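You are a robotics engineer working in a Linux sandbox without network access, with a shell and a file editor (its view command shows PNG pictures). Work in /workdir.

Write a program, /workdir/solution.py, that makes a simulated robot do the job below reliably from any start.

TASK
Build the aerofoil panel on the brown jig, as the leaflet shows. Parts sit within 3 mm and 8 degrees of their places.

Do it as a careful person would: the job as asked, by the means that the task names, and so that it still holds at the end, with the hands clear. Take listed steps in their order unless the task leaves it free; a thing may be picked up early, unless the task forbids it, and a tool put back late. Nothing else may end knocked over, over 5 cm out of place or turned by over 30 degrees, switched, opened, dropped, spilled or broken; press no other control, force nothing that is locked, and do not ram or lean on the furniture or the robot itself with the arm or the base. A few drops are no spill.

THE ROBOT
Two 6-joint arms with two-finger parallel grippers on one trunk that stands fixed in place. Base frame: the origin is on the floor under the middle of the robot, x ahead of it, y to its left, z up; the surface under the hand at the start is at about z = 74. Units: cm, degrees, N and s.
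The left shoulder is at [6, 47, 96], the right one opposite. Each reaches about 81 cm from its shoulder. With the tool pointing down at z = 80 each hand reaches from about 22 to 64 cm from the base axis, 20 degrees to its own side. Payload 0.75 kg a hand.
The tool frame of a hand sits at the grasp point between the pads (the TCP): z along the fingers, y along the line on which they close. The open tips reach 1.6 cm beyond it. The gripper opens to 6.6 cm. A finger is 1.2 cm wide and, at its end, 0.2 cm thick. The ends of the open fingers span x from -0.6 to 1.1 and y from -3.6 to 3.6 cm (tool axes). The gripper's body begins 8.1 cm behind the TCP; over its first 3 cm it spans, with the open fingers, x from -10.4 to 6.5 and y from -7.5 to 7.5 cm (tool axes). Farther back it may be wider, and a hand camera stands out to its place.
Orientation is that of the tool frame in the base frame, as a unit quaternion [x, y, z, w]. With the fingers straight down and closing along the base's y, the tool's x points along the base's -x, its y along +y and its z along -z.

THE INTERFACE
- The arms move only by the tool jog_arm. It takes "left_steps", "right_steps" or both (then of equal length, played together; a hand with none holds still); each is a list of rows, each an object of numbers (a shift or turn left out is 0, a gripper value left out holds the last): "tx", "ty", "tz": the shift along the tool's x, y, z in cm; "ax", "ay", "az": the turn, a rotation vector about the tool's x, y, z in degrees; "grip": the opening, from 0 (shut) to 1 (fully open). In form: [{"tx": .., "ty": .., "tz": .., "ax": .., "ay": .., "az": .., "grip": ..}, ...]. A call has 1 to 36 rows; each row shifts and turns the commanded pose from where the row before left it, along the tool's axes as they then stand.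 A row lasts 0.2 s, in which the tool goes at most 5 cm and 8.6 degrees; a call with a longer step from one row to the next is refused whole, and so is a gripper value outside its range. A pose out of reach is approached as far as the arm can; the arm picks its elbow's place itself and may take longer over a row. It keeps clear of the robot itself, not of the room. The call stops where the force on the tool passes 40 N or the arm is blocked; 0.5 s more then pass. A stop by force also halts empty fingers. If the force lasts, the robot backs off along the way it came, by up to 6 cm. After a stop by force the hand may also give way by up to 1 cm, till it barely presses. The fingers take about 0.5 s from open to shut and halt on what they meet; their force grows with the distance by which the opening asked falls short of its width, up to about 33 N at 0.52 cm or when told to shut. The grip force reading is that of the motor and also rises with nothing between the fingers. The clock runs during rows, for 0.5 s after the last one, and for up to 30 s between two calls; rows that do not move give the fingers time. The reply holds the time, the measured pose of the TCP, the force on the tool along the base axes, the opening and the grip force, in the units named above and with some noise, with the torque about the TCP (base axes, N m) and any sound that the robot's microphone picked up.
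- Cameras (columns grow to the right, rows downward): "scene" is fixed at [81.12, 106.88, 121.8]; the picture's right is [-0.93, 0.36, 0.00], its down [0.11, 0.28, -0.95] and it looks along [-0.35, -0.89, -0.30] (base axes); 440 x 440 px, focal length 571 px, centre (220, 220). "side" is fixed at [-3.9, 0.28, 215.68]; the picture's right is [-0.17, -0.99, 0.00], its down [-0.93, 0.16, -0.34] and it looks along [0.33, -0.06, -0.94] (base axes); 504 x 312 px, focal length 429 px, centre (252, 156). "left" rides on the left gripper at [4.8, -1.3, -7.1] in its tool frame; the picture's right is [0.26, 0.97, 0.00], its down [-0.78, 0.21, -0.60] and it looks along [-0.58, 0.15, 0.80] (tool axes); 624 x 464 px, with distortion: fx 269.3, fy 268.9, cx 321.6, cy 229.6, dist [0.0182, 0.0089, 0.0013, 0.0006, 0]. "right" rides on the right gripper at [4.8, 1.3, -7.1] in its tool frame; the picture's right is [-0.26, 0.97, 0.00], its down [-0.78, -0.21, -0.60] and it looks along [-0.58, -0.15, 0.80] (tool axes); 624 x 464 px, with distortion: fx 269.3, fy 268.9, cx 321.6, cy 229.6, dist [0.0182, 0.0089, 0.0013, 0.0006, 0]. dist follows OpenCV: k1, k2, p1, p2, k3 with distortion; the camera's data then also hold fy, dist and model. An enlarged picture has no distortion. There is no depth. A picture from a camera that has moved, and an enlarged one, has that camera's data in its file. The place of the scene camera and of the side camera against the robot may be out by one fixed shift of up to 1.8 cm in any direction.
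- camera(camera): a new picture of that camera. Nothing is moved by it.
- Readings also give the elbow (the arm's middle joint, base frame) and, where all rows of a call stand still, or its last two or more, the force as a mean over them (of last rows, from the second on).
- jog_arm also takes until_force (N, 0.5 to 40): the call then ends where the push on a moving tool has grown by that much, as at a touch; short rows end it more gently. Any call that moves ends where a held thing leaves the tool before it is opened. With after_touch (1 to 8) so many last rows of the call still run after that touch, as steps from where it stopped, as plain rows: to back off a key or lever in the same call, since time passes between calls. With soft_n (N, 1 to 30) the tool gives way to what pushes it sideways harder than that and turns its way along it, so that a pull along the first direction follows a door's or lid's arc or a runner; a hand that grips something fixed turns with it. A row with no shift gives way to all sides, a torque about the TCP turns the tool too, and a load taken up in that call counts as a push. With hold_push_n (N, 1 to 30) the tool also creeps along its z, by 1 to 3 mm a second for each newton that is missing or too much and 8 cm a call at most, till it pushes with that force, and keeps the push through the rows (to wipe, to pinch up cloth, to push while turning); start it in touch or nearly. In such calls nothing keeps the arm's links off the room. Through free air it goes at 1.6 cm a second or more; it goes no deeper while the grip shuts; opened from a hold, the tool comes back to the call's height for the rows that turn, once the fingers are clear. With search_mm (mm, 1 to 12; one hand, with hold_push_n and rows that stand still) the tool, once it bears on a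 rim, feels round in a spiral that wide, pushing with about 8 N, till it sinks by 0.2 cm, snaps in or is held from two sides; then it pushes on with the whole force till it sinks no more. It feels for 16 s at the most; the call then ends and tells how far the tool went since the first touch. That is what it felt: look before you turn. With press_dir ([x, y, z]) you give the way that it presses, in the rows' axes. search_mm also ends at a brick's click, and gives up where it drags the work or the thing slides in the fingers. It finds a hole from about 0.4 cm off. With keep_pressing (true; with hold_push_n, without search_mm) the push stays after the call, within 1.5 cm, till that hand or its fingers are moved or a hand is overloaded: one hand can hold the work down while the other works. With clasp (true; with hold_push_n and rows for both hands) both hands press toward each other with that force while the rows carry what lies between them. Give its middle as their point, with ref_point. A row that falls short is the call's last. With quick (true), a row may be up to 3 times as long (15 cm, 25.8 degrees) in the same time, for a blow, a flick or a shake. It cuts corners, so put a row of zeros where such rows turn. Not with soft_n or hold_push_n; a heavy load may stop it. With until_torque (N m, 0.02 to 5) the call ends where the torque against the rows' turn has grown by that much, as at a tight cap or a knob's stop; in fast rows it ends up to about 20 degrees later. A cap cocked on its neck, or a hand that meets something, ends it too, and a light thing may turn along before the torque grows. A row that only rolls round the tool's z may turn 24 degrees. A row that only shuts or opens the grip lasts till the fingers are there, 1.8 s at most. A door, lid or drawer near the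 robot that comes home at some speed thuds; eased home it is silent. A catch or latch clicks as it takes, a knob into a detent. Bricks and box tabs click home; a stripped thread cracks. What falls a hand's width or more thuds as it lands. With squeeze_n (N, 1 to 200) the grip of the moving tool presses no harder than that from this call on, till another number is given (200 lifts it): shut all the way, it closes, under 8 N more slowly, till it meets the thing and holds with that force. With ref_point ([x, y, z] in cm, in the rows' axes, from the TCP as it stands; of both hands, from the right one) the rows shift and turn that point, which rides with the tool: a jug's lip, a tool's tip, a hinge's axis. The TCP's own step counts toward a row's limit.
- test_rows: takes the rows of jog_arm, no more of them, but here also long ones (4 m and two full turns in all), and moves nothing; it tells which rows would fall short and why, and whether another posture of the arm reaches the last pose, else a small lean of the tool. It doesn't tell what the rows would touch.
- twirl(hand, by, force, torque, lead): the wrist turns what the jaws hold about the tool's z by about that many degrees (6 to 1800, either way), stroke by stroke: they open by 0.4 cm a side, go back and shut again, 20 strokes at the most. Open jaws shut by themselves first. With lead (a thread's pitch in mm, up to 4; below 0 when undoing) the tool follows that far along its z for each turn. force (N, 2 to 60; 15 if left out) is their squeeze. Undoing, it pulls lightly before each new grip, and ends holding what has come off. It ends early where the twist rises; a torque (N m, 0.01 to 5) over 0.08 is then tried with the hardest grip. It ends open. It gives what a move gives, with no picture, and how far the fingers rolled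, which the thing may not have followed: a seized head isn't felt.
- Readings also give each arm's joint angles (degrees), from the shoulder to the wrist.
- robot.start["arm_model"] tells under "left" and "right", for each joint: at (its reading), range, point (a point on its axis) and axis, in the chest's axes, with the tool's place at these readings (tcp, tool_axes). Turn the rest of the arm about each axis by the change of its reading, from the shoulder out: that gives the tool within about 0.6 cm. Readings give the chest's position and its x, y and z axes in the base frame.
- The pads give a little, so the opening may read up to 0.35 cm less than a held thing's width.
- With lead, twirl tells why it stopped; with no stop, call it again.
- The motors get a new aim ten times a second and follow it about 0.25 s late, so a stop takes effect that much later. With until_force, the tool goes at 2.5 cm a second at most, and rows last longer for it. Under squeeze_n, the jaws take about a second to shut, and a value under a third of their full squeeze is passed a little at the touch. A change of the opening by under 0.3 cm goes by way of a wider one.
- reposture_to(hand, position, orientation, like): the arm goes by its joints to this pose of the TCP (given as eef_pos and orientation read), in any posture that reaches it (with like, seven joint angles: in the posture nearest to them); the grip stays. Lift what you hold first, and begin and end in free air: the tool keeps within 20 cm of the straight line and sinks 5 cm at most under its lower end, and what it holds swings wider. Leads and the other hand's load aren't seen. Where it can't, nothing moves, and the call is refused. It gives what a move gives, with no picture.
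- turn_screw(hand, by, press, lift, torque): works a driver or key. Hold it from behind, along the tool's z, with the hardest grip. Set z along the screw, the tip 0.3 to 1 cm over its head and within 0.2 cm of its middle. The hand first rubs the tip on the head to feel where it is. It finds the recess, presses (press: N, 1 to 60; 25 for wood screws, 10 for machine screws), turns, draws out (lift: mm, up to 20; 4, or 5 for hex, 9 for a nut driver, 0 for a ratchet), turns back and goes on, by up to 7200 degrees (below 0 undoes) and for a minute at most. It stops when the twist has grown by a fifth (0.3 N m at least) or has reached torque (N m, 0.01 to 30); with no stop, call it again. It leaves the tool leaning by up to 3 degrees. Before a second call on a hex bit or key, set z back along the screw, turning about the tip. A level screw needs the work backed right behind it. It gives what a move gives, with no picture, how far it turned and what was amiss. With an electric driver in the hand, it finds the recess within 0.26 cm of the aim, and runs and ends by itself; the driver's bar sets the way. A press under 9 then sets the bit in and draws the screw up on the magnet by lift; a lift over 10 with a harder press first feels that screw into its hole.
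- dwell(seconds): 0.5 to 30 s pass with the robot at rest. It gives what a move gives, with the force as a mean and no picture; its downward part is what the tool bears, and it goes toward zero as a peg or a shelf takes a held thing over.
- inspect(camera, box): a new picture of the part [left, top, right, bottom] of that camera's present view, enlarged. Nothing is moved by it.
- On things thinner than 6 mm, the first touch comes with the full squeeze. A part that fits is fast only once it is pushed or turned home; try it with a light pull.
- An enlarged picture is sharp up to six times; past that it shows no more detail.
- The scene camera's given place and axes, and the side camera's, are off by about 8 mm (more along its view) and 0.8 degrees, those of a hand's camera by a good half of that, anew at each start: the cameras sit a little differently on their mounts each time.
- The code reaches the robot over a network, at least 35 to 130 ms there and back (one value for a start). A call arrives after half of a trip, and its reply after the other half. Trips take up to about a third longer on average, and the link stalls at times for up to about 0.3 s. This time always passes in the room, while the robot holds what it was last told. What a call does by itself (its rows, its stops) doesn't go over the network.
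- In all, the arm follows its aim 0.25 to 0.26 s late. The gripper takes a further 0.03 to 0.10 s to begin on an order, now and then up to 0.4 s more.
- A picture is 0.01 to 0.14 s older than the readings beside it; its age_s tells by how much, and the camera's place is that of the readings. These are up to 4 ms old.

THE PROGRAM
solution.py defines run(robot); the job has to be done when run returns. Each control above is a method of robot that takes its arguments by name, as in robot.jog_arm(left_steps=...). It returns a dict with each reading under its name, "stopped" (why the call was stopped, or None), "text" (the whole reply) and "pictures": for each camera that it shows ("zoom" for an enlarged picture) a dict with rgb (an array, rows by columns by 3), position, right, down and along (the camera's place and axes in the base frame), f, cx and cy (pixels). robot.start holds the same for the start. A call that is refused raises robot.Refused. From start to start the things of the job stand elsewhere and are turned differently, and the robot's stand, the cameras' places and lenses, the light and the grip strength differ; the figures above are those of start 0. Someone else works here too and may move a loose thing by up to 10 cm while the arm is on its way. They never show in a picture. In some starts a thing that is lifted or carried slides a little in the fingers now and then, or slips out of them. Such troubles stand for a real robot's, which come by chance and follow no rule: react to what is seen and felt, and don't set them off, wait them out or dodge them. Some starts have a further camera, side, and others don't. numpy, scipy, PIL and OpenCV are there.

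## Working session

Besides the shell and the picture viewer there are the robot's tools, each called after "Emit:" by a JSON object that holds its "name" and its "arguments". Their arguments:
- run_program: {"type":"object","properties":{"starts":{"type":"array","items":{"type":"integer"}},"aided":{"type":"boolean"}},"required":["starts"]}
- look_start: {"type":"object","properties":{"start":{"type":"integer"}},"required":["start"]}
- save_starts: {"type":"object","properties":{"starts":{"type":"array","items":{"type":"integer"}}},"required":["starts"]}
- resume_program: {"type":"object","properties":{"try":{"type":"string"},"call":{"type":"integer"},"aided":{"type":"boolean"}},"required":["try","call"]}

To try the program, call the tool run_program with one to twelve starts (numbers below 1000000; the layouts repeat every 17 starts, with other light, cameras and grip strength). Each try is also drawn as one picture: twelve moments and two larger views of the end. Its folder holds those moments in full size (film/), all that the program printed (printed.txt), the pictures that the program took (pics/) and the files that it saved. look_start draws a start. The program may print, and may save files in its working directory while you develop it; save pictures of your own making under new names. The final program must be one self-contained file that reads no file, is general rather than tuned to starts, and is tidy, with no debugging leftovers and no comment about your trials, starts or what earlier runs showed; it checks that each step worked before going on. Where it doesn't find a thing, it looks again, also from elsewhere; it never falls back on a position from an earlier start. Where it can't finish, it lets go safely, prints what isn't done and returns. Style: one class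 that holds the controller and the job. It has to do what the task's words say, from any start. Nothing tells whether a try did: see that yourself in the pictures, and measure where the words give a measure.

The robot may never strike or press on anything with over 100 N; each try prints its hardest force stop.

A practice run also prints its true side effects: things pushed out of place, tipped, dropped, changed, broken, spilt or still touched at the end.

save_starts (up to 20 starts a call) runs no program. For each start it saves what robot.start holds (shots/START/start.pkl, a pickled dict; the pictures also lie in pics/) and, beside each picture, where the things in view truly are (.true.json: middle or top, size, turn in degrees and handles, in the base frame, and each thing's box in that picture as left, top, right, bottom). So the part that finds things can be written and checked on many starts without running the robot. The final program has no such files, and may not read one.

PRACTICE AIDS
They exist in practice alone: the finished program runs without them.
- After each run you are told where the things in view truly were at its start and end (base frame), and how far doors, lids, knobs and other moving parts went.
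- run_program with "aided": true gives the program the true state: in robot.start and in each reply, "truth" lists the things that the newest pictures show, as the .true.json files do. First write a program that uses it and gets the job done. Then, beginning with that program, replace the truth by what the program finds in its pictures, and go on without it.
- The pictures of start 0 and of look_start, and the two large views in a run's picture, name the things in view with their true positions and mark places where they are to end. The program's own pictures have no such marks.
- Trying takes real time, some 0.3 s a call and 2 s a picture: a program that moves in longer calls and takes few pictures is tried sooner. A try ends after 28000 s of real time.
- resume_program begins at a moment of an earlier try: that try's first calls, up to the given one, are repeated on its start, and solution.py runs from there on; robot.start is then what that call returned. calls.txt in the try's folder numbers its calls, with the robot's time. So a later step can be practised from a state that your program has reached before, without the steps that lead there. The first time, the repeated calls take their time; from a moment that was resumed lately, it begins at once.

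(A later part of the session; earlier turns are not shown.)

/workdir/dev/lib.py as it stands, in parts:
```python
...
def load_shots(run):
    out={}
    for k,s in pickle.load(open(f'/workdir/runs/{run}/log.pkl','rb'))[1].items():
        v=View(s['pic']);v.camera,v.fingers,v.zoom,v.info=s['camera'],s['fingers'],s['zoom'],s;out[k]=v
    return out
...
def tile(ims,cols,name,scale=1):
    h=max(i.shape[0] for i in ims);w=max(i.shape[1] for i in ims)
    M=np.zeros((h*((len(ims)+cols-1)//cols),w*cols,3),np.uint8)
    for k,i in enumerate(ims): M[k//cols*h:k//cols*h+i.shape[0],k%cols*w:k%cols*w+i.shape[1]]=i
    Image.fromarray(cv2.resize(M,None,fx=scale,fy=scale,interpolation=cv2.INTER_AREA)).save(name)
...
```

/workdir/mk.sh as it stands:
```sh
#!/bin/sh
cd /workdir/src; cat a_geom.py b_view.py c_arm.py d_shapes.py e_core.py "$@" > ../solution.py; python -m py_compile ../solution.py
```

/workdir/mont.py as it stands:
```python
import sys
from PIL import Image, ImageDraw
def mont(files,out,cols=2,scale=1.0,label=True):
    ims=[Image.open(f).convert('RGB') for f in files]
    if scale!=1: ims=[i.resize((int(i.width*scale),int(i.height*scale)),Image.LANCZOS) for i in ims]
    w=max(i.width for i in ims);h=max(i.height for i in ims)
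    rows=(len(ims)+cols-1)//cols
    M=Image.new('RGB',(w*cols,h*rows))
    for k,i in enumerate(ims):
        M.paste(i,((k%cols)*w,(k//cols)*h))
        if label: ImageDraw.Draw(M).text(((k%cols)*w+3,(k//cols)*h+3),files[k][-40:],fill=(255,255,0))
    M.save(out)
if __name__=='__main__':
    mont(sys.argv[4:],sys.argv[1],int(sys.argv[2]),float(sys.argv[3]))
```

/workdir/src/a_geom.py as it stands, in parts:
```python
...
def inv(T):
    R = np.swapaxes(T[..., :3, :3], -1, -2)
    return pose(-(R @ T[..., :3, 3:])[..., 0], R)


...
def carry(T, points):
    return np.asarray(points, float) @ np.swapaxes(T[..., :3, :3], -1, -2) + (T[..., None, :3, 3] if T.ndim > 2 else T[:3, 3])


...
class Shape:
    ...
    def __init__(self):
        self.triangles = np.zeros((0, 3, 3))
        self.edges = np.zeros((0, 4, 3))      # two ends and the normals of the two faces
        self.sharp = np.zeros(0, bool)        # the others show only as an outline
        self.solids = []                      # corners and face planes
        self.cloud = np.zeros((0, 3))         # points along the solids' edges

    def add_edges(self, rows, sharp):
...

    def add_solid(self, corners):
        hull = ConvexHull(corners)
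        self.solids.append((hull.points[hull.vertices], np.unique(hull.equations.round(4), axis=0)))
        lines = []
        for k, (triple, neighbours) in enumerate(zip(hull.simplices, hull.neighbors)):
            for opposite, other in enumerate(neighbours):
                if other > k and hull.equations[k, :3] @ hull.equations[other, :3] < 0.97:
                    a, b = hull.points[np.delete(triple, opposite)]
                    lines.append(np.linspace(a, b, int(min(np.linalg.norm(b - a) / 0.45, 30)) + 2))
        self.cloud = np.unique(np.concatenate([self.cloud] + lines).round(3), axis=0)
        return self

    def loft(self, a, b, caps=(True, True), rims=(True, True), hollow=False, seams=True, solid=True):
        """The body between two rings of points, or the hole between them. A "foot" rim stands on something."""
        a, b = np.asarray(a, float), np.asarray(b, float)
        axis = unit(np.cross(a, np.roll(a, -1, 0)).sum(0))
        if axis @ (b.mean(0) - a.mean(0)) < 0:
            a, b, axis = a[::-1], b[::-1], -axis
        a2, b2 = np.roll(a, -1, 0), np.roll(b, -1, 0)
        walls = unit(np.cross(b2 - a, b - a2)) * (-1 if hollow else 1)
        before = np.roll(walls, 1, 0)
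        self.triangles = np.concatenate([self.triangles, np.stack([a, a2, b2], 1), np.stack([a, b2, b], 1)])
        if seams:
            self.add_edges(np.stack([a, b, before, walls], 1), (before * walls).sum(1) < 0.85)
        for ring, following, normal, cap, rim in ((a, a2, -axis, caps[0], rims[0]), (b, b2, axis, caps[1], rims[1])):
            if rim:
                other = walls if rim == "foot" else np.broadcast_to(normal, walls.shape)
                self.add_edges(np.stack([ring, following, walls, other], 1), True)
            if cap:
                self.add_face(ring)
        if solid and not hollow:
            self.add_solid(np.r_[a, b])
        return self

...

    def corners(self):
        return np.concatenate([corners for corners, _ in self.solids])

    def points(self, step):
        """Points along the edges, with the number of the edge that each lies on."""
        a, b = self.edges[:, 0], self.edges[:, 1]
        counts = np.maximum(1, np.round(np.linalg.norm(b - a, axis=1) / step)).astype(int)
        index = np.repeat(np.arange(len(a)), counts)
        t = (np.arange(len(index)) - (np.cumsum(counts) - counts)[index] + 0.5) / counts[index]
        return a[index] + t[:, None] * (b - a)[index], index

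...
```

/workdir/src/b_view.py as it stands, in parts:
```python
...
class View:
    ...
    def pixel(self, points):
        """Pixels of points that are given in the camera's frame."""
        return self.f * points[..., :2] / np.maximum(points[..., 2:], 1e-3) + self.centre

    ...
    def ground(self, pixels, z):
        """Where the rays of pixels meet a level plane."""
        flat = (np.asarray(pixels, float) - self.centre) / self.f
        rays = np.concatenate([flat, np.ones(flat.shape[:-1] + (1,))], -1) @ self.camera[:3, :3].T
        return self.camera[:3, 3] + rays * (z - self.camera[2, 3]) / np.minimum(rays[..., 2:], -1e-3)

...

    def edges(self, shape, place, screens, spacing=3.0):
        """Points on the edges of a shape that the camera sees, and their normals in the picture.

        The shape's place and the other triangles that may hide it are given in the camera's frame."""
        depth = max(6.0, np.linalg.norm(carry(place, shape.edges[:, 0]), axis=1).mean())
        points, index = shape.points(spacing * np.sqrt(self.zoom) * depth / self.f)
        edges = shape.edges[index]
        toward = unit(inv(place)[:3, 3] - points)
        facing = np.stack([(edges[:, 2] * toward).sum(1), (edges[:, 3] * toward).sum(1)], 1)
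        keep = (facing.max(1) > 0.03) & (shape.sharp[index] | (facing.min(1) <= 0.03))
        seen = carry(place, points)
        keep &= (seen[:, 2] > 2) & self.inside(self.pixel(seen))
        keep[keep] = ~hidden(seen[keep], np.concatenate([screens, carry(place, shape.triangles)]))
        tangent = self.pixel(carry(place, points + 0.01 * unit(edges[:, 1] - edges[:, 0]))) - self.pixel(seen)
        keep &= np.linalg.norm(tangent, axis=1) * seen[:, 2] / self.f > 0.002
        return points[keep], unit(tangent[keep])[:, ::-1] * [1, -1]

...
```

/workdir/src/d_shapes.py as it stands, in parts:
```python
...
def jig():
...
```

Emit:
{"name": "run_program", "arguments": {"starts": [1,2,4,5,8,10,12,15]}}

```text
start 1: the program ran to its end; ended at 110 s after 60 calls; force stops 0; side effects: none; picture: runs/015_start1/film.png
truly, at the start (base frame, cm): plywood rib middle [48.0, 34.1, 76.3], turned -90.0 degrees; plywood rib middle [48.0, 31.5, 76.3], turned -90.0 degrees; end rib middle [48.0, 28.9, 76.3], turned -90.0 degrees; plywood rib middle [48.0, 26.3, 76.3], turned -90.0 degrees; plywood rib middle [48.0, 23.7, 76.3], turned -90.0 degrees; plywood rib middle [48.0, 21.1, 76.3], turned -90.0 degrees; end rib middle [48.0, 18.5, 76.3], turned -90.0 degrees; plywood rib middle [48.0, 15.9, 76.3], turned -90.0 degrees; spruce spar middle [26.6, -11.5, 74.4], turned -90.0 degrees; spruce spar middle [37.1, -3.7, 75.1], turned -93.0 degrees; carbon tube middle [32.2, -8.0, 75.6], turned -90.0 degrees; foam nose block middle [59.4, -41.7, 75.3], turned 14.0 degrees; foam nose block middle [51.4, -33.9, 75.3], turned 23.0 degrees; foam nose block middle [50.3, -50.4, 75.3], turned -97.0 degrees; foam nose block middle [33.4, -30.4, 75.3],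 turned 157.0 degrees; foam nose block middle [49.1, -43.2, 75.3], turned -142.0 degrees
truly, at the end (base frame, cm): plywood rib middle [48.0, 34.1, 76.3], turned -90.0 degrees; plywood rib middle [48.0, 31.5, 76.3], turned -90.0 degrees; end rib middle [48.0, 28.9, 76.3], turned -90.0 degrees; plywood rib middle [48.0, 26.3, 76.3], turned -90.0 degrees; plywood rib middle [48.0, 23.7, 76.3], turned -90.0 degrees; plywood rib middle [48.0, 21.1, 76.3], turned -90.0 degrees; end rib middle [48.0, 18.5, 76.3], turned -90.0 degrees; plywood rib middle [48.0, 15.9, 76.3], turned -90.0 degrees; spruce spar middle [26.6, -11.5, 74.4], turned -90.0 degrees; spruce spar middle [37.1, -3.7, 75.1], turned -93.0 degrees; carbon tube middle [32.2, -8.0, 75.6], turned -90.0 degrees; foam nose block middle [59.4, -41.7, 75.3], turned 14.0 degrees; foam nose block middle [51.4, -33.9, 75.3], turned 23.0 degrees; foam nose block middle [50.3, -50.4, 75.3], turned -97.0 degrees; foam nose block middle [33.4, -30.4, 75.3], turned 157.0 degrees; foam nose block middle [49.1, -43.2, 75.3], turned -142.0 degrees
jig [48.85 -8.   75.85  0.    0.    0.11] 35  0.88 0.83 0.80 0.81 0.84 0.87 0.87 0.84 0.92 0.90 0.90 0.90 0.85 0.87 0.84 0.91

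start 2: the program ran to its end; ended at 108 s after 62 calls; force stops 0; side effects: none; picture: runs/015_start2/film.png
truly, at the start (base frame, cm): plywood rib middle [58.0, 34.1, 76.3], turned -90.0 degrees; plywood rib middle [58.0, 31.5, 76.3], turned -90.0 degrees; end rib middle [58.0, 28.9, 76.3], turned -90.0 degrees; plywood rib middle [58.0, 26.3, 76.3], turned -90.0 degrees; plywood rib middle [58.0, 23.7, 76.3], turned -90.0 degrees; plywood rib middle [58.0, 21.1, 76.3], turned -90.0 degrees; end rib middle [58.0, 18.5, 76.3], turned -90.0 degrees; plywood rib middle [58.0, 15.9, 76.3], turned -90.0 degrees; spruce spar middle [39.1, -8.0, 75.6], turned -90.0 degrees; spruce spar middle [47.1, -8.5, 74.4], turned -91.0 degrees; carbon tube middle [42.2, -8.0, 75.6], turned -90.0 degrees; foam nose block middle [40.7, -38.4, 75.3], turned 92.0 degrees; foam nose block middle [64.8, -36.8, 75.3], turned 75.0 degrees; foam nose block middle [46.2, -45.0, 75.3], turned -103.0 degrees; foam nose block middle [68.5, -46.1, 75.3], turned -94.0 degrees; foam nose block middle [54.4, -42.7, 75.3], turned 21.0 degrees
truly, at the end (base frame, cm): plywood rib middle [58.0, 34.1, 76.3], turned -90.0 degrees; plywood rib middle [58.0, 31.5, 76.3], turned -90.0 degrees; end rib middle [58.0, 28.9, 76.3], turned -90.0 degrees; plywood rib middle [58.0, 26.3, 76.3], turned -90.0 degrees; plywood rib middle [58.0, 23.7, 76.3], turned -90.0 degrees; plywood rib middle [58.0, 21.1, 76.3], turned -90.0 degrees; end rib middle [58.0, 18.5, 76.3], turned -90.0 degrees; plywood rib middle [58.0, 15.9, 76.3], turned -90.0 degrees; spruce spar middle [39.1, -8.0, 75.6], turned -90.0 degrees; spruce spar middle [47.1, -8.5, 74.4], turned -91.0 degrees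; carbon tube middle [42.2, -8.0, 75.6], turned -90.0 degrees; foam nose block middle [40.7, -38.4, 75.3], turned 92.0 degrees; foam nose block middle [64.8, -36.8, 75.3], turned 75.0 degrees; foam nose block middle [46.2, -45.0, 75.3], turned -103.0 degrees; foam nose block middle [68.5, -46.1, 75.3], turned -94.0 degrees; foam nose block middle [54.4, -42.7, 75.3], turned 21.0 degrees
jig [58.79 -7.57 75.85  0.    0.    0.13] 37  0.90 0.84 0.88 0.88 0.90 0.89 0.89 0.91 0.94 0.88 0.90 0.89 0.86 0.87 0.85 0.93

start 4: the program ran to its end; ended at 113 s after 60 calls; force stops 0; side effects: none; picture: runs/015_start4/film.png
truly, at the start (base frame, cm): plywood rib middle [48.0, 29.1, 76.3], turned -90.0 degrees; plywood rib middle [48.0, 26.5, 76.3], turned -90.0 degrees; end rib middle [48.0, 23.9, 76.3], turned -90.0 degrees; plywood rib middle [48.0, 21.3, 76.3], turned -90.0 degrees; plywood rib middle [48.0, 18.7, 76.3], turned -90.0 degrees; plywood rib middle [48.0, 16.1, 76.3], turned -90.0 degrees; end rib middle [48.0, 13.5, 76.3], turned -90.0 degrees; plywood rib middle [48.0, 10.9, 76.3], turned -90.0 degrees; spruce spar middle [26.6, -12.8, 74.4], turned -90.0 degrees; spruce spar middle [35.1, -13.0, 75.6], turned -90.0 degrees; carbon tube middle [32.2, -13.0, 75.6], turned -90.0 degrees; foam nose block middle [38.3, -37.6, 75.3], turned -64.0 degrees; foam nose block middle [47.6, -39.5, 75.3], turned -142.0 degrees; foam nose block middle [53.9, -49.3, 75.3], turned -145.0 degrees; foam nose block middle [61.5, -35.7, 75.3], turned 69.0 degrees; foam nose block middle [67.4, -49.1, 75.3], turned -56.0 degrees
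truly, at the end (base frame, cm): plywood rib middle [48.0, 29.1, 76.3], turned -90.0 degrees; plywood rib middle [48.0, 26.5, 76.3], turned -90.0 degrees; end rib middle [48.0, 23.9, 76.3], turned -90.0 degrees; plywood rib middle [48.0, 21.3, 76.3], turned -90.0 degrees; plywood rib middle [48.0, 18.7, 76.3], turned -90.0 degrees; plywood rib middle [48.0, 16.1, 76.3], turned -90.0 degrees; end rib middle [48.0, 13.5, 76.3], turned -90.0 degrees; plywood rib middle [48.0, 10.9, 76.3], turned -90.0 degrees; spruce spar middle [26.6, -12.8, 74.4], turned -90.0 degrees; spruce spar middle [35.1, -13.0, 75.6], turned -90.0 degrees; carbon tube middle [32.2, -13.0, 75.6], turned -90.0 degrees; foam nose block middle [38.3, -37.6, 75.3], turned -64.0 degrees; foam nose block middle [47.6, -39.5, 75.3], turned -142.0 degrees; foam nose block middle [53.9, -49.3, 75.3], turned -145.0 degrees; foam nose block middle [61.5, -35.7, 75.3], turned 69.0 degrees; foam nose block middle [67.4, -49.1, 75.3], turned -56.0 degrees
jig [ 49.51 -12.89  75.85   0.     0.     0.09] 35  0.88 0.84 0.88 0.90 0.91 0.93 0.92 0.91 0.92 0.87 0.87 0.88 0.81 0.83 0.81 0.87

start 5: the program ran to its end; ended at 111 s after 60 calls; force stops 0; side effects: none; picture: runs/015_start5/film.png
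truly, at the start (base frame, cm): plywood rib middle [48.0, 34.1, 76.3], turned -90.0 degrees; plywood rib middle [48.0, 31.5, 76.3], turned -90.0 degrees; end rib middle [48.0, 28.9, 76.3], turned -90.0 degrees; plywood rib middle [48.0, 26.3, 76.3], turned -90.0 degrees; plywood rib middle [48.0, 23.7, 76.3], turned -90.0 degrees; plywood rib middle [48.0, 21.1, 76.3], turned -90.0 degrees; end rib middle [48.0, 18.5, 76.3], turned -90.0 degrees; plywood rib middle [48.0, 15.9, 76.3], turned -90.0 degrees; spruce spar middle [28.4, -8.0, 75.6], turned -94.0 degrees; spruce spar middle [37.6, -7.7, 74.4], turned -89.0 degrees; carbon tube middle [32.2, -8.0, 75.6], turned -90.0 degrees; foam nose block middle [45.7, -55.2, 75.3], turned 90.0 degrees; foam nose block middle [68.0, -40.3, 75.3], turned -135.0 degrees; foam nose block middle [61.8, -52.9, 75.3], turned 105.0 degrees; foam nose block middle [57.2, -41.8, 75.3], turned 7.0 degrees; foam nose block middle [34.3, -57.7, 75.3], turned -83.0 degrees
truly, at the end (base frame, cm): plywood rib middle [48.0, 34.1, 76.3], turned -90.0 degrees; plywood rib middle [48.0, 31.5, 76.3], turned -90.0 degrees; end rib middle [48.0, 28.9, 76.3], turned -90.0 degrees; plywood rib middle [48.0, 26.3, 76.3], turned -90.0 degrees; plywood rib middle [48.0, 23.7, 76.3], turned -90.0 degrees; plywood rib middle [48.0, 21.1, 76.3], turned -90.0 degrees; end rib middle [48.0, 18.5, 76.3], turned -90.0 degrees; plywood rib middle [48.0, 15.9, 76.3], turned -90.0 degrees; spruce spar middle [28.4, -8.0, 75.6], turned -94.0 degrees; spruce spar middle [37.6, -7.7, 74.4], turned -89.0 degrees; carbon tube middle [32.2, -8.0, 75.6], turned -90.0 degrees; foam nose block middle [45.7, -55.2, 75.3], turned 90.0 degrees; foam nose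 block middle [68.0, -40.3, 75.3], turned -135.0 degrees; foam nose block middle [61.8, -52.9, 75.3], turned 105.0 degrees; foam nose block middle [57.2, -41.8, 75.3], turned 7.0 degrees; foam nose block middle [34.3, -57.7, 75.3], turned -83.0 degrees
jig [49.38 -7.78 75.85  0.    0.    0.05] 35  0.89 0.83 0.88 0.89 0.89 0.91 0.90 0.89 0.92 0.89 0.89 0.90 0.86 0.86 0.84 0.92

start 8: the program ran to its end; ended at 114 s after 62 calls; force stops 0; side effects: none; picture: runs/015_start8/film.png
truly, at the start (base frame, cm): plywood rib middle [53.0, 29.1, 76.3], turned -90.0 degrees; plywood rib middle [53.0, 26.5, 76.3], turned -90.0 degrees; end rib middle [53.0, 23.9, 76.3], turned -90.0 degrees; plywood rib middle [53.0, 21.3, 76.3], turned -90.0 degrees; plywood rib middle [53.0, 18.7, 76.3], turned -90.0 degrees; plywood rib middle [53.0, 16.1, 76.3], turned -90.0 degrees; end rib middle [53.0, 13.5, 76.3], turned -90.0 degrees; plywood rib middle [53.0, 10.9, 76.3], turned -90.0 degrees; spruce spar middle [34.1, -13.0, 75.6], turned -90.0 degrees; spruce spar middle [40.1, -13.0, 75.6], turned -90.0 degrees; carbon tube middle [37.2, -13.0, 75.6], turned -90.0 degrees; foam nose block middle [34.1, -57.5, 75.3], turned 168.0 degrees; foam nose block middle [38.8, -36.0, 75.3], turned -19.0 degrees; foam nose block middle [74.7, -43.2, 75.3], turned 81.0 degrees; foam nose block middle [60.0, -49.8, 75.3], turned 81.0 degrees; foam nose block middle [70.9, -50.5, 75.3], turned -143.0 degrees
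truly, at the end (base frame, cm): plywood rib middle [53.0, 29.1, 76.3], turned -90.0 degrees; plywood rib middle [53.0, 26.5, 76.3], turned -90.0 degrees; end rib middle [53.0, 23.9, 76.3], turned -90.0 degrees; plywood rib middle [53.0, 21.3, 76.3], turned -90.0 degrees; plywood rib middle [53.0, 18.7, 76.3], turned -90.0 degrees; plywood rib middle [53.0, 16.1, 76.3], turned -90.0 degrees; end rib middle [53.0, 13.5, 76.3], turned -90.0 degrees; plywood rib middle [53.0, 10.9, 76.3], turned -90.0 degrees; spruce spar middle [34.1, -13.0, 75.6], turned -90.0 degrees; spruce spar middle [40.1, -13.0, 75.6], turned -90.0 degrees; carbon tube middle [37.2, -13.0, 75.6], turned -90.0 degrees; foam nose block middle [34.1, -57.5, 75.3], turned 168.0 degrees; foam nose block middle [38.8, -36.0, 75.3], turned -19.0 degrees; foam nose block middle [74.7, -43.2, 75.3], turned 81.0 degrees; foam nose block middle [60.0, -49.8, 75.3], turned 81.0 degrees; foam nose block middle [70.9, -50.5, 75.3], turned -143.0 degrees
jig [ 54.53 -12.33  75.85   0.     0.     0.35] 37  0.88 0.83 0.85 0.87 0.87 0.90 0.89 0.87 0.93 0.88 0.88 0.87 0.83 0.85 0.82 0.91

start 10: the program ran to its end; ended at 108 s after 60 calls; force stops 0; side effects: none; picture: runs/015_start10/film.png
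truly, at the start (base frame, cm): plywood rib middle [48.0, 34.1, 76.3], turned -90.0 degrees; plywood rib middle [48.0, 31.5, 76.3], turned -90.0 degrees; end rib middle [48.0, 28.9, 76.3], turned -90.0 degrees; plywood rib middle [48.0, 26.3, 76.3], turned -90.0 degrees; plywood rib middle [48.0, 23.7, 76.3], turned -90.0 degrees; plywood rib middle [48.0, 21.1, 76.3], turned -90.0 degrees; end rib middle [48.0, 18.5, 76.3], turned -90.0 degrees; plywood rib middle [48.0, 15.9, 76.3], turned -90.0 degrees; spruce spar middle [28.0, -8.1, 75.2], turned -96.0 degrees; spruce spar middle [35.1, -8.0, 75.6], turned -90.0 degrees; carbon tube middle [32.2, -8.0, 75.6], turned -90.0 degrees; foam nose block middle [38.4, -58.1, 75.3], turned -8.0 degrees; foam nose block middle [61.8, -47.4, 75.3], turned 93.0 degrees; foam nose block middle [46.5, -48.7, 75.3], turned -149.0 degrees; foam nose block middle [37.7, -38.2, 75.3], turned 34.0 degrees; foam nose block middle [48.2, -32.7, 75.3], turned 7.0 degrees
truly, at the end (base frame, cm): plywood rib middle [48.0, 34.1, 76.3], turned -90.0 degrees; plywood rib middle [48.0, 31.5, 76.3], turned -90.0 degrees; end rib middle [48.0, 28.9, 76.3], turned -90.0 degrees; plywood rib middle [48.0, 26.3, 76.3], turned -90.0 degrees; plywood rib middle [48.0, 23.7, 76.3], turned -90.0 degrees; plywood rib middle [48.0, 21.1, 76.3], turned -90.0 degrees; end rib middle [48.0, 18.5, 76.3], turned -90.0 degrees; plywood rib middle [48.0, 15.9, 76.3], turned -90.0 degrees; spruce spar middle [28.0, -8.1, 75.2], turned -96.0 degrees; spruce spar middle [35.1, -8.0, 75.6], turned -90.0 degrees; carbon tube middle [32.2, -8.0, 75.6], turned -90.0 degrees; foam nose block middle [38.4, -58.1, 75.3], turned -8.0 degrees; foam nose block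 middle [61.8, -47.4, 75.3], turned 93.0 degrees; foam nose block middle [46.5, -48.7, 75.3], turned -149.0 degrees; foam nose block middle [37.7, -38.2, 75.3], turned 34.0 degrees; foam nose block middle [48.2, -32.7, 75.3], turned 7.0 degrees
jig [48.82 -7.96 75.85  0.    0.   -0.01] 35  0.88 0.82 0.78 0.81 0.84 0.86 0.87 0.83 0.93 0.88 0.88 0.89 0.84 0.86 0.83 0.91

start 12: the program ran to its end; ended at 110 s after 60 calls; force stops 0; side effects: none; picture: runs/015_start12/film.png
truly, at the start (base frame, cm): plywood rib middle [48.0, 34.1, 76.3], turned -90.0 degrees; plywood rib middle [48.0, 31.5, 76.3], turned -90.0 degrees; end rib middle [48.0, 28.9, 76.3], turned -90.0 degrees; plywood rib middle [48.0, 26.3, 76.3], turned -90.0 degrees; plywood rib middle [48.0, 23.7, 76.3], turned -90.0 degrees; plywood rib middle [48.0, 21.1, 76.3], turned -90.0 degrees; end rib middle [48.0, 18.5, 76.3], turned -90.0 degrees; plywood rib middle [48.0, 15.9, 76.3], turned -90.0 degrees; spruce spar middle [29.1, -8.0, 75.6], turned -90.0 degrees; spruce spar middle [36.6, -4.5, 75.2], turned -96.0 degrees; carbon tube middle [32.2, -8.0, 75.6], turned -90.0 degrees; foam nose block middle [48.4, -37.5, 75.3], turned 100.0 degrees; foam nose block middle [54.6, -47.7, 75.3], turned -70.0 degrees; foam nose block middle [43.0, -49.8, 75.3], turned -137.0 degrees; foam nose block middle [28.3, -41.5, 75.3], turned -1.0 degrees; foam nose block middle [59.1, -35.6, 75.3], turned 87.0 degrees
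truly, at the end (base frame, cm): plywood rib middle [48.0, 34.1, 76.3], turned -90.0 degrees; plywood rib middle [48.0, 31.5, 76.3], turned -90.0 degrees; end rib middle [48.0, 28.9, 76.3], turned -90.0 degrees; plywood rib middle [48.0, 26.3, 76.3], turned -90.0 degrees; plywood rib middle [48.0, 23.7, 76.3], turned -90.0 degrees; plywood rib middle [48.0, 21.1, 76.3], turned -90.0 degrees; end rib middle [48.0, 18.5, 76.3], turned -90.0 degrees; plywood rib middle [48.0, 15.9, 76.3], turned -90.0 degrees; spruce spar middle [29.1, -8.0, 75.6], turned -90.0 degrees; spruce spar middle [36.6, -4.5, 75.2], turned -96.0 degrees; carbon tube middle [32.2, -8.0, 75.6], turned -90.0 degrees; foam nose block middle [48.4, -37.5, 75.3], turned 100.0 degrees; foam nose block middle [54.6, -47.7, 75.3], turned -70.0 degrees; foam nose block middle [43.0, -49.8, 75.3], turned -137.0 degrees; foam nose block middle [28.3, -41.5, 75.3], turned -1.0 degrees; foam nose block middle [59.1, -35.6, 75.3], turned 87.0 degrees
jig [49.32 -7.67 75.85  0.    0.    0.7 ] 35  0.86 0.81 0.78 0.79 0.85 0.86 0.87 0.81 0.89 0.84 0.82 0.82 0.78 0.80 0.79 0.84

start 15: the program ran to its end; ended at 107 s after 62 calls; force stops 0; side effects: none; picture: runs/015_start15/film.png
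truly, at the start (base frame, cm): plywood rib middle [58.0, 34.1, 76.3], turned -90.0 degrees; plywood rib middle [58.0, 31.5, 76.3], turned -90.0 degrees; end rib middle [58.0, 28.9, 76.3], turned -90.0 degrees; plywood rib middle [58.0, 26.3, 76.3], turned -90.0 degrees; plywood rib middle [58.0, 23.7, 76.3], turned -90.0 degrees; plywood rib middle [58.0, 21.1, 76.3], turned -90.0 degrees; end rib middle [58.0, 18.5, 76.3], turned -90.0 degrees; plywood rib middle [58.0, 15.9, 76.3], turned -90.0 degrees; spruce spar middle [39.1, -8.0, 75.6], turned -90.0 degrees; spruce spar middle [45.1, -8.0, 75.6], turned -90.0 degrees; carbon tube middle [42.2, -8.0, 75.6], turned -90.0 degrees; foam nose block middle [49.1, -43.1, 75.3], turned 100.0 degrees; foam nose block middle [70.0, -31.6, 75.3], turned 56.0 degrees; foam nose block middle [71.2, -50.7, 75.3], turned -61.0 degrees; foam nose block middle [53.0, -34.1, 75.3], turned -147.0 degrees; foam nose block middle [40.2, -34.8, 75.3], turned 8.0 degrees
truly, at the end (base frame, cm): plywood rib middle [58.0, 34.1, 76.3], turned -90.0 degrees; plywood rib middle [58.0, 31.5, 76.3], turned -90.0 degrees; end rib middle [58.0, 28.9, 76.3], turned -90.0 degrees; plywood rib middle [58.0, 26.3, 76.3], turned -90.0 degrees; plywood rib middle [58.0, 23.7, 76.3], turned -90.0 degrees; plywood rib middle [58.0, 21.1, 76.3], turned -90.0 degrees; end rib middle [58.0, 18.5, 76.3], turned -90.0 degrees; plywood rib middle [58.0, 15.9, 76.3], turned -90.0 degrees; spruce spar middle [39.1, -8.0, 75.6], turned -90.0 degrees; spruce spar middle [45.1, -8.0, 75.6], turned -90.0 degrees; carbon tube middle [42.2, -8.0, 75.6], turned -90.0 degrees; foam nose block middle [49.1, -43.1, 75.3], turned 100.0 degrees; foam nose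 block middle [70.0, -31.6, 75.3], turned 56.0 degrees; foam nose block middle [71.2, -50.7, 75.3], turned -61.0 degrees; foam nose block middle [53.0, -34.1, 75.3], turned -147.0 degrees; foam nose block middle [40.2, -34.8, 75.3], turned 8.0 degrees
jig [59.59 -7.86 75.85  0.    0.    0.16] 37  0.90 0.84 0.87 0.88 0.91 0.90 0.91 0.91 0.92 0.85 0.88 0.86 0.80 0.83 0.80 0.88
```

```bash
ls /workdir/runs
```

```text
002_start0
003_start0
004_start0
005_start0
006_start0
007_start0
008_start0
009_start0
010_start0
011_start0
012_start0
013_start0
014_start0
015_start1
015_start10
015_start12
015_start15
015_start2
015_start4
015_start5
015_start8
```

```bash
cd /workdir/runs; python ../mont.py ../tmp/m.png 4 0.7 015_start15/{a0,a1,a2,a3,a4,a5,a6,b0,b1,b2,b3,b4}.png 015_start12/{a3,a5,a6,b4}.png
```

```text
(no output)
```

View /workdir/tmp/m.png

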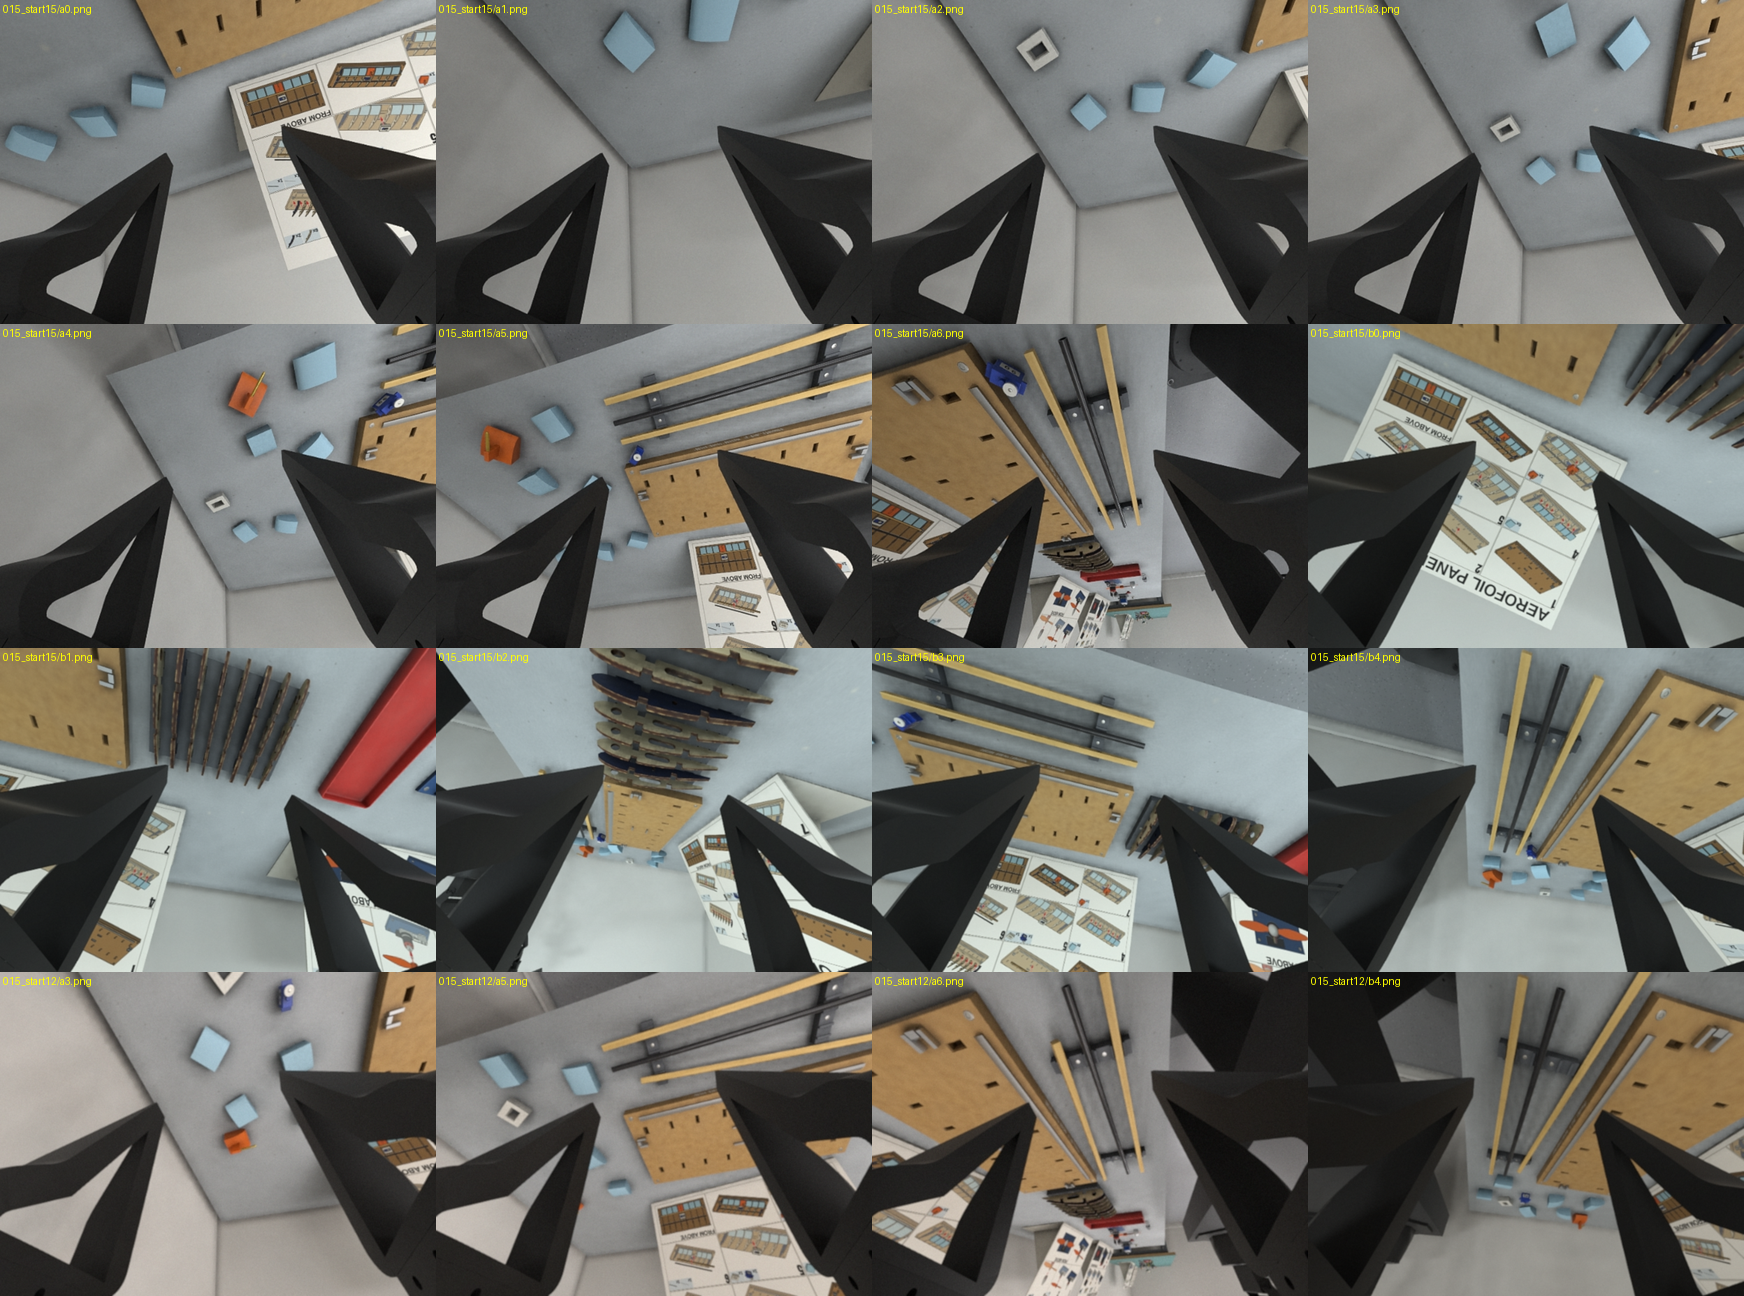

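```bash
cd /workdir/src; python - <<'E'
s=open('a_geom.py').read()
a=s.index('    def add_solid(self');b=s.index('    def loft(self')
s=s[:a]+'''    def add_solid(self, corners):
        hull = ConvexHull(corners)
        lines = [hull.points[hull.vertices]]
        for k, (triple, neighbours) in enumerate(zip(hull.simplices, hull.neighbors)):
            for opposite, other in enumerate(neighbours):
                if other > k and hull.equations[k, :3] @ hull.equations[other, :3] < 0.97:
                    a, b = hull.points[np.delete(triple, opposite)]
                    lines.append(np.linspace(a, b, int(min(np.linalg.norm(b - a) / 0.45, 40)) + 2)[1:-1])
        self.solids.append((np.concatenate(lines), np.unique(hull.equations.round(4), axis=0)))
        self.cloud = np.concatenate([self.cloud, *lines])
        return self

'''+s[b:]
s=s.replace('''        self.solids = []                      # corners and face planes
        self.cloud = np.zeros((0, 3))         # points along the solids' edges
''','''        self.solids = []                      # points along the edges, and face planes
        self.cloud = np.zeros((0, 3))         # all those points
''')
s=s.replace('''    def corners(self):
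        return np.concatenate([corners for corners, _ in self.solids])

''','')
open('a_geom.py','w').write(s)
s=open('b_view.py').read()
s=s.replace('''    def edges(self, shape''','''    def silhouette(self, shape, place, mask=None, corner=(0, 0)):
        """Paints the solids of a shape, whose place is in the camera's frame, into a mask with this corner."""
        mask = np.zeros_like(self.valid) if mask is None else mask
        for cloud, _ in shape.solids:
            seen = carry(place, cloud)
            pixels = np.clip(self.pixel(seen[seen[:, 2] > 1]) - corner, -4000, 4000)
            if len(pixels) > 2:
                cv2.fillConvexPoly(mask, cv2.convexHull(np.round(pixels * 4).astype(np.int32)), 1, shift=2)
        return mask

    def edges(self, shape''')
open('b_view.py','w').write(s)
E
cd ../dev; cat > d1.py <<'E'
from lib import *
import glob
ims=[]
for st in (1,2,4,5,8,10,12,15):
    V=load_shots(f'015_start{st}')
    for grp in ('a2 a3 a4 a5','b1 b2 b3'):
        U=[]
        for k in grp.split():
            v=V[k];J=v.info['jig']
            px=np.stack(np.meshgrid(np.arange(v.width),np.arange(v.height)),-1)
            g=carry(inv(J),v.ground(px,74))
            free=v.valid.copy()
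            for t in v.pixel(v.fingers): cv2.fillConvexPoly(free,np.clip(t,-3000,3000).astype(np.int32),0)
            on=(g[...,0]>-25)&(g[...,0]<11)&(g[...,1]>-54)&(g[...,1]<44)&(free>0)
            tab=on&(v.silhouette(jig(),inv(v.camera)@J)==0)
            c=np.log(v.tone-15);w=np.median(c[tab],0)
            if k in('a3','b3'): print(st,k,(np.exp(w)).round(0),end='  ')
            d=(c-w)[on];U.append(d)
        d=np.concatenate(U)
        for a,b,r in((d[:,0]-d[:,2],d[:,0]-d[:,1],[[-1.6,2.4],[-.8,1.4]]),(d[:,0]-d[:,2],d.mean(1),[[-1.6,2.4],[-1.6,.6]])):
            H=np.histogram2d(a,b,(200,110),r)[0].T[::-1]
            im=cv2.applyColorMap(np.clip(np.log1p(H)*40,0,255).astype(np.uint8),cv2.COLORMAP_INFERNO)[...,::-1];im=cv2.resize(im,None,fx=2,fy=2,interpolation=0).copy()
            for x in(-1,-.5,0,.5,1,1.5,2): im[::6,int((x+1.6)*100)]=(0,255,0)
            for y in(-1,-.5,0,.5,1):
                yy=int((r[1][1]-y)*100)
                if 0<=yy<220: im[yy,::6]=(0,255,0) if y else (0,255,255)
            ims.append(im)
    print()
tile(ims[:24],4,'../tmp/m.png')
E
python d1.py
```

```text
1 a3 [128. 134. 140.]  1 b3 [146. 148. 148.]  
2 a3 [143. 150. 155.]  2 b3 [128. 127. 122.]  
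4 a3 [143. 148. 147.]  4 b3 [118. 122. 120.]  
5 a3 [114. 113. 112.]  5 b3 [131. 132. 126.]  
8 a3 [140. 148. 149.]  8 b3 [137. 137. 132.]  
10 a3 [145. 147. 145.]  10 b3 [136. 133. 124.]  
12 a3 [165. 164. 163.]  12 b3 [118. 118. 109.]  
15 a3 [141. 145. 147.]  15 b3 [147. 156. 150.]  
```

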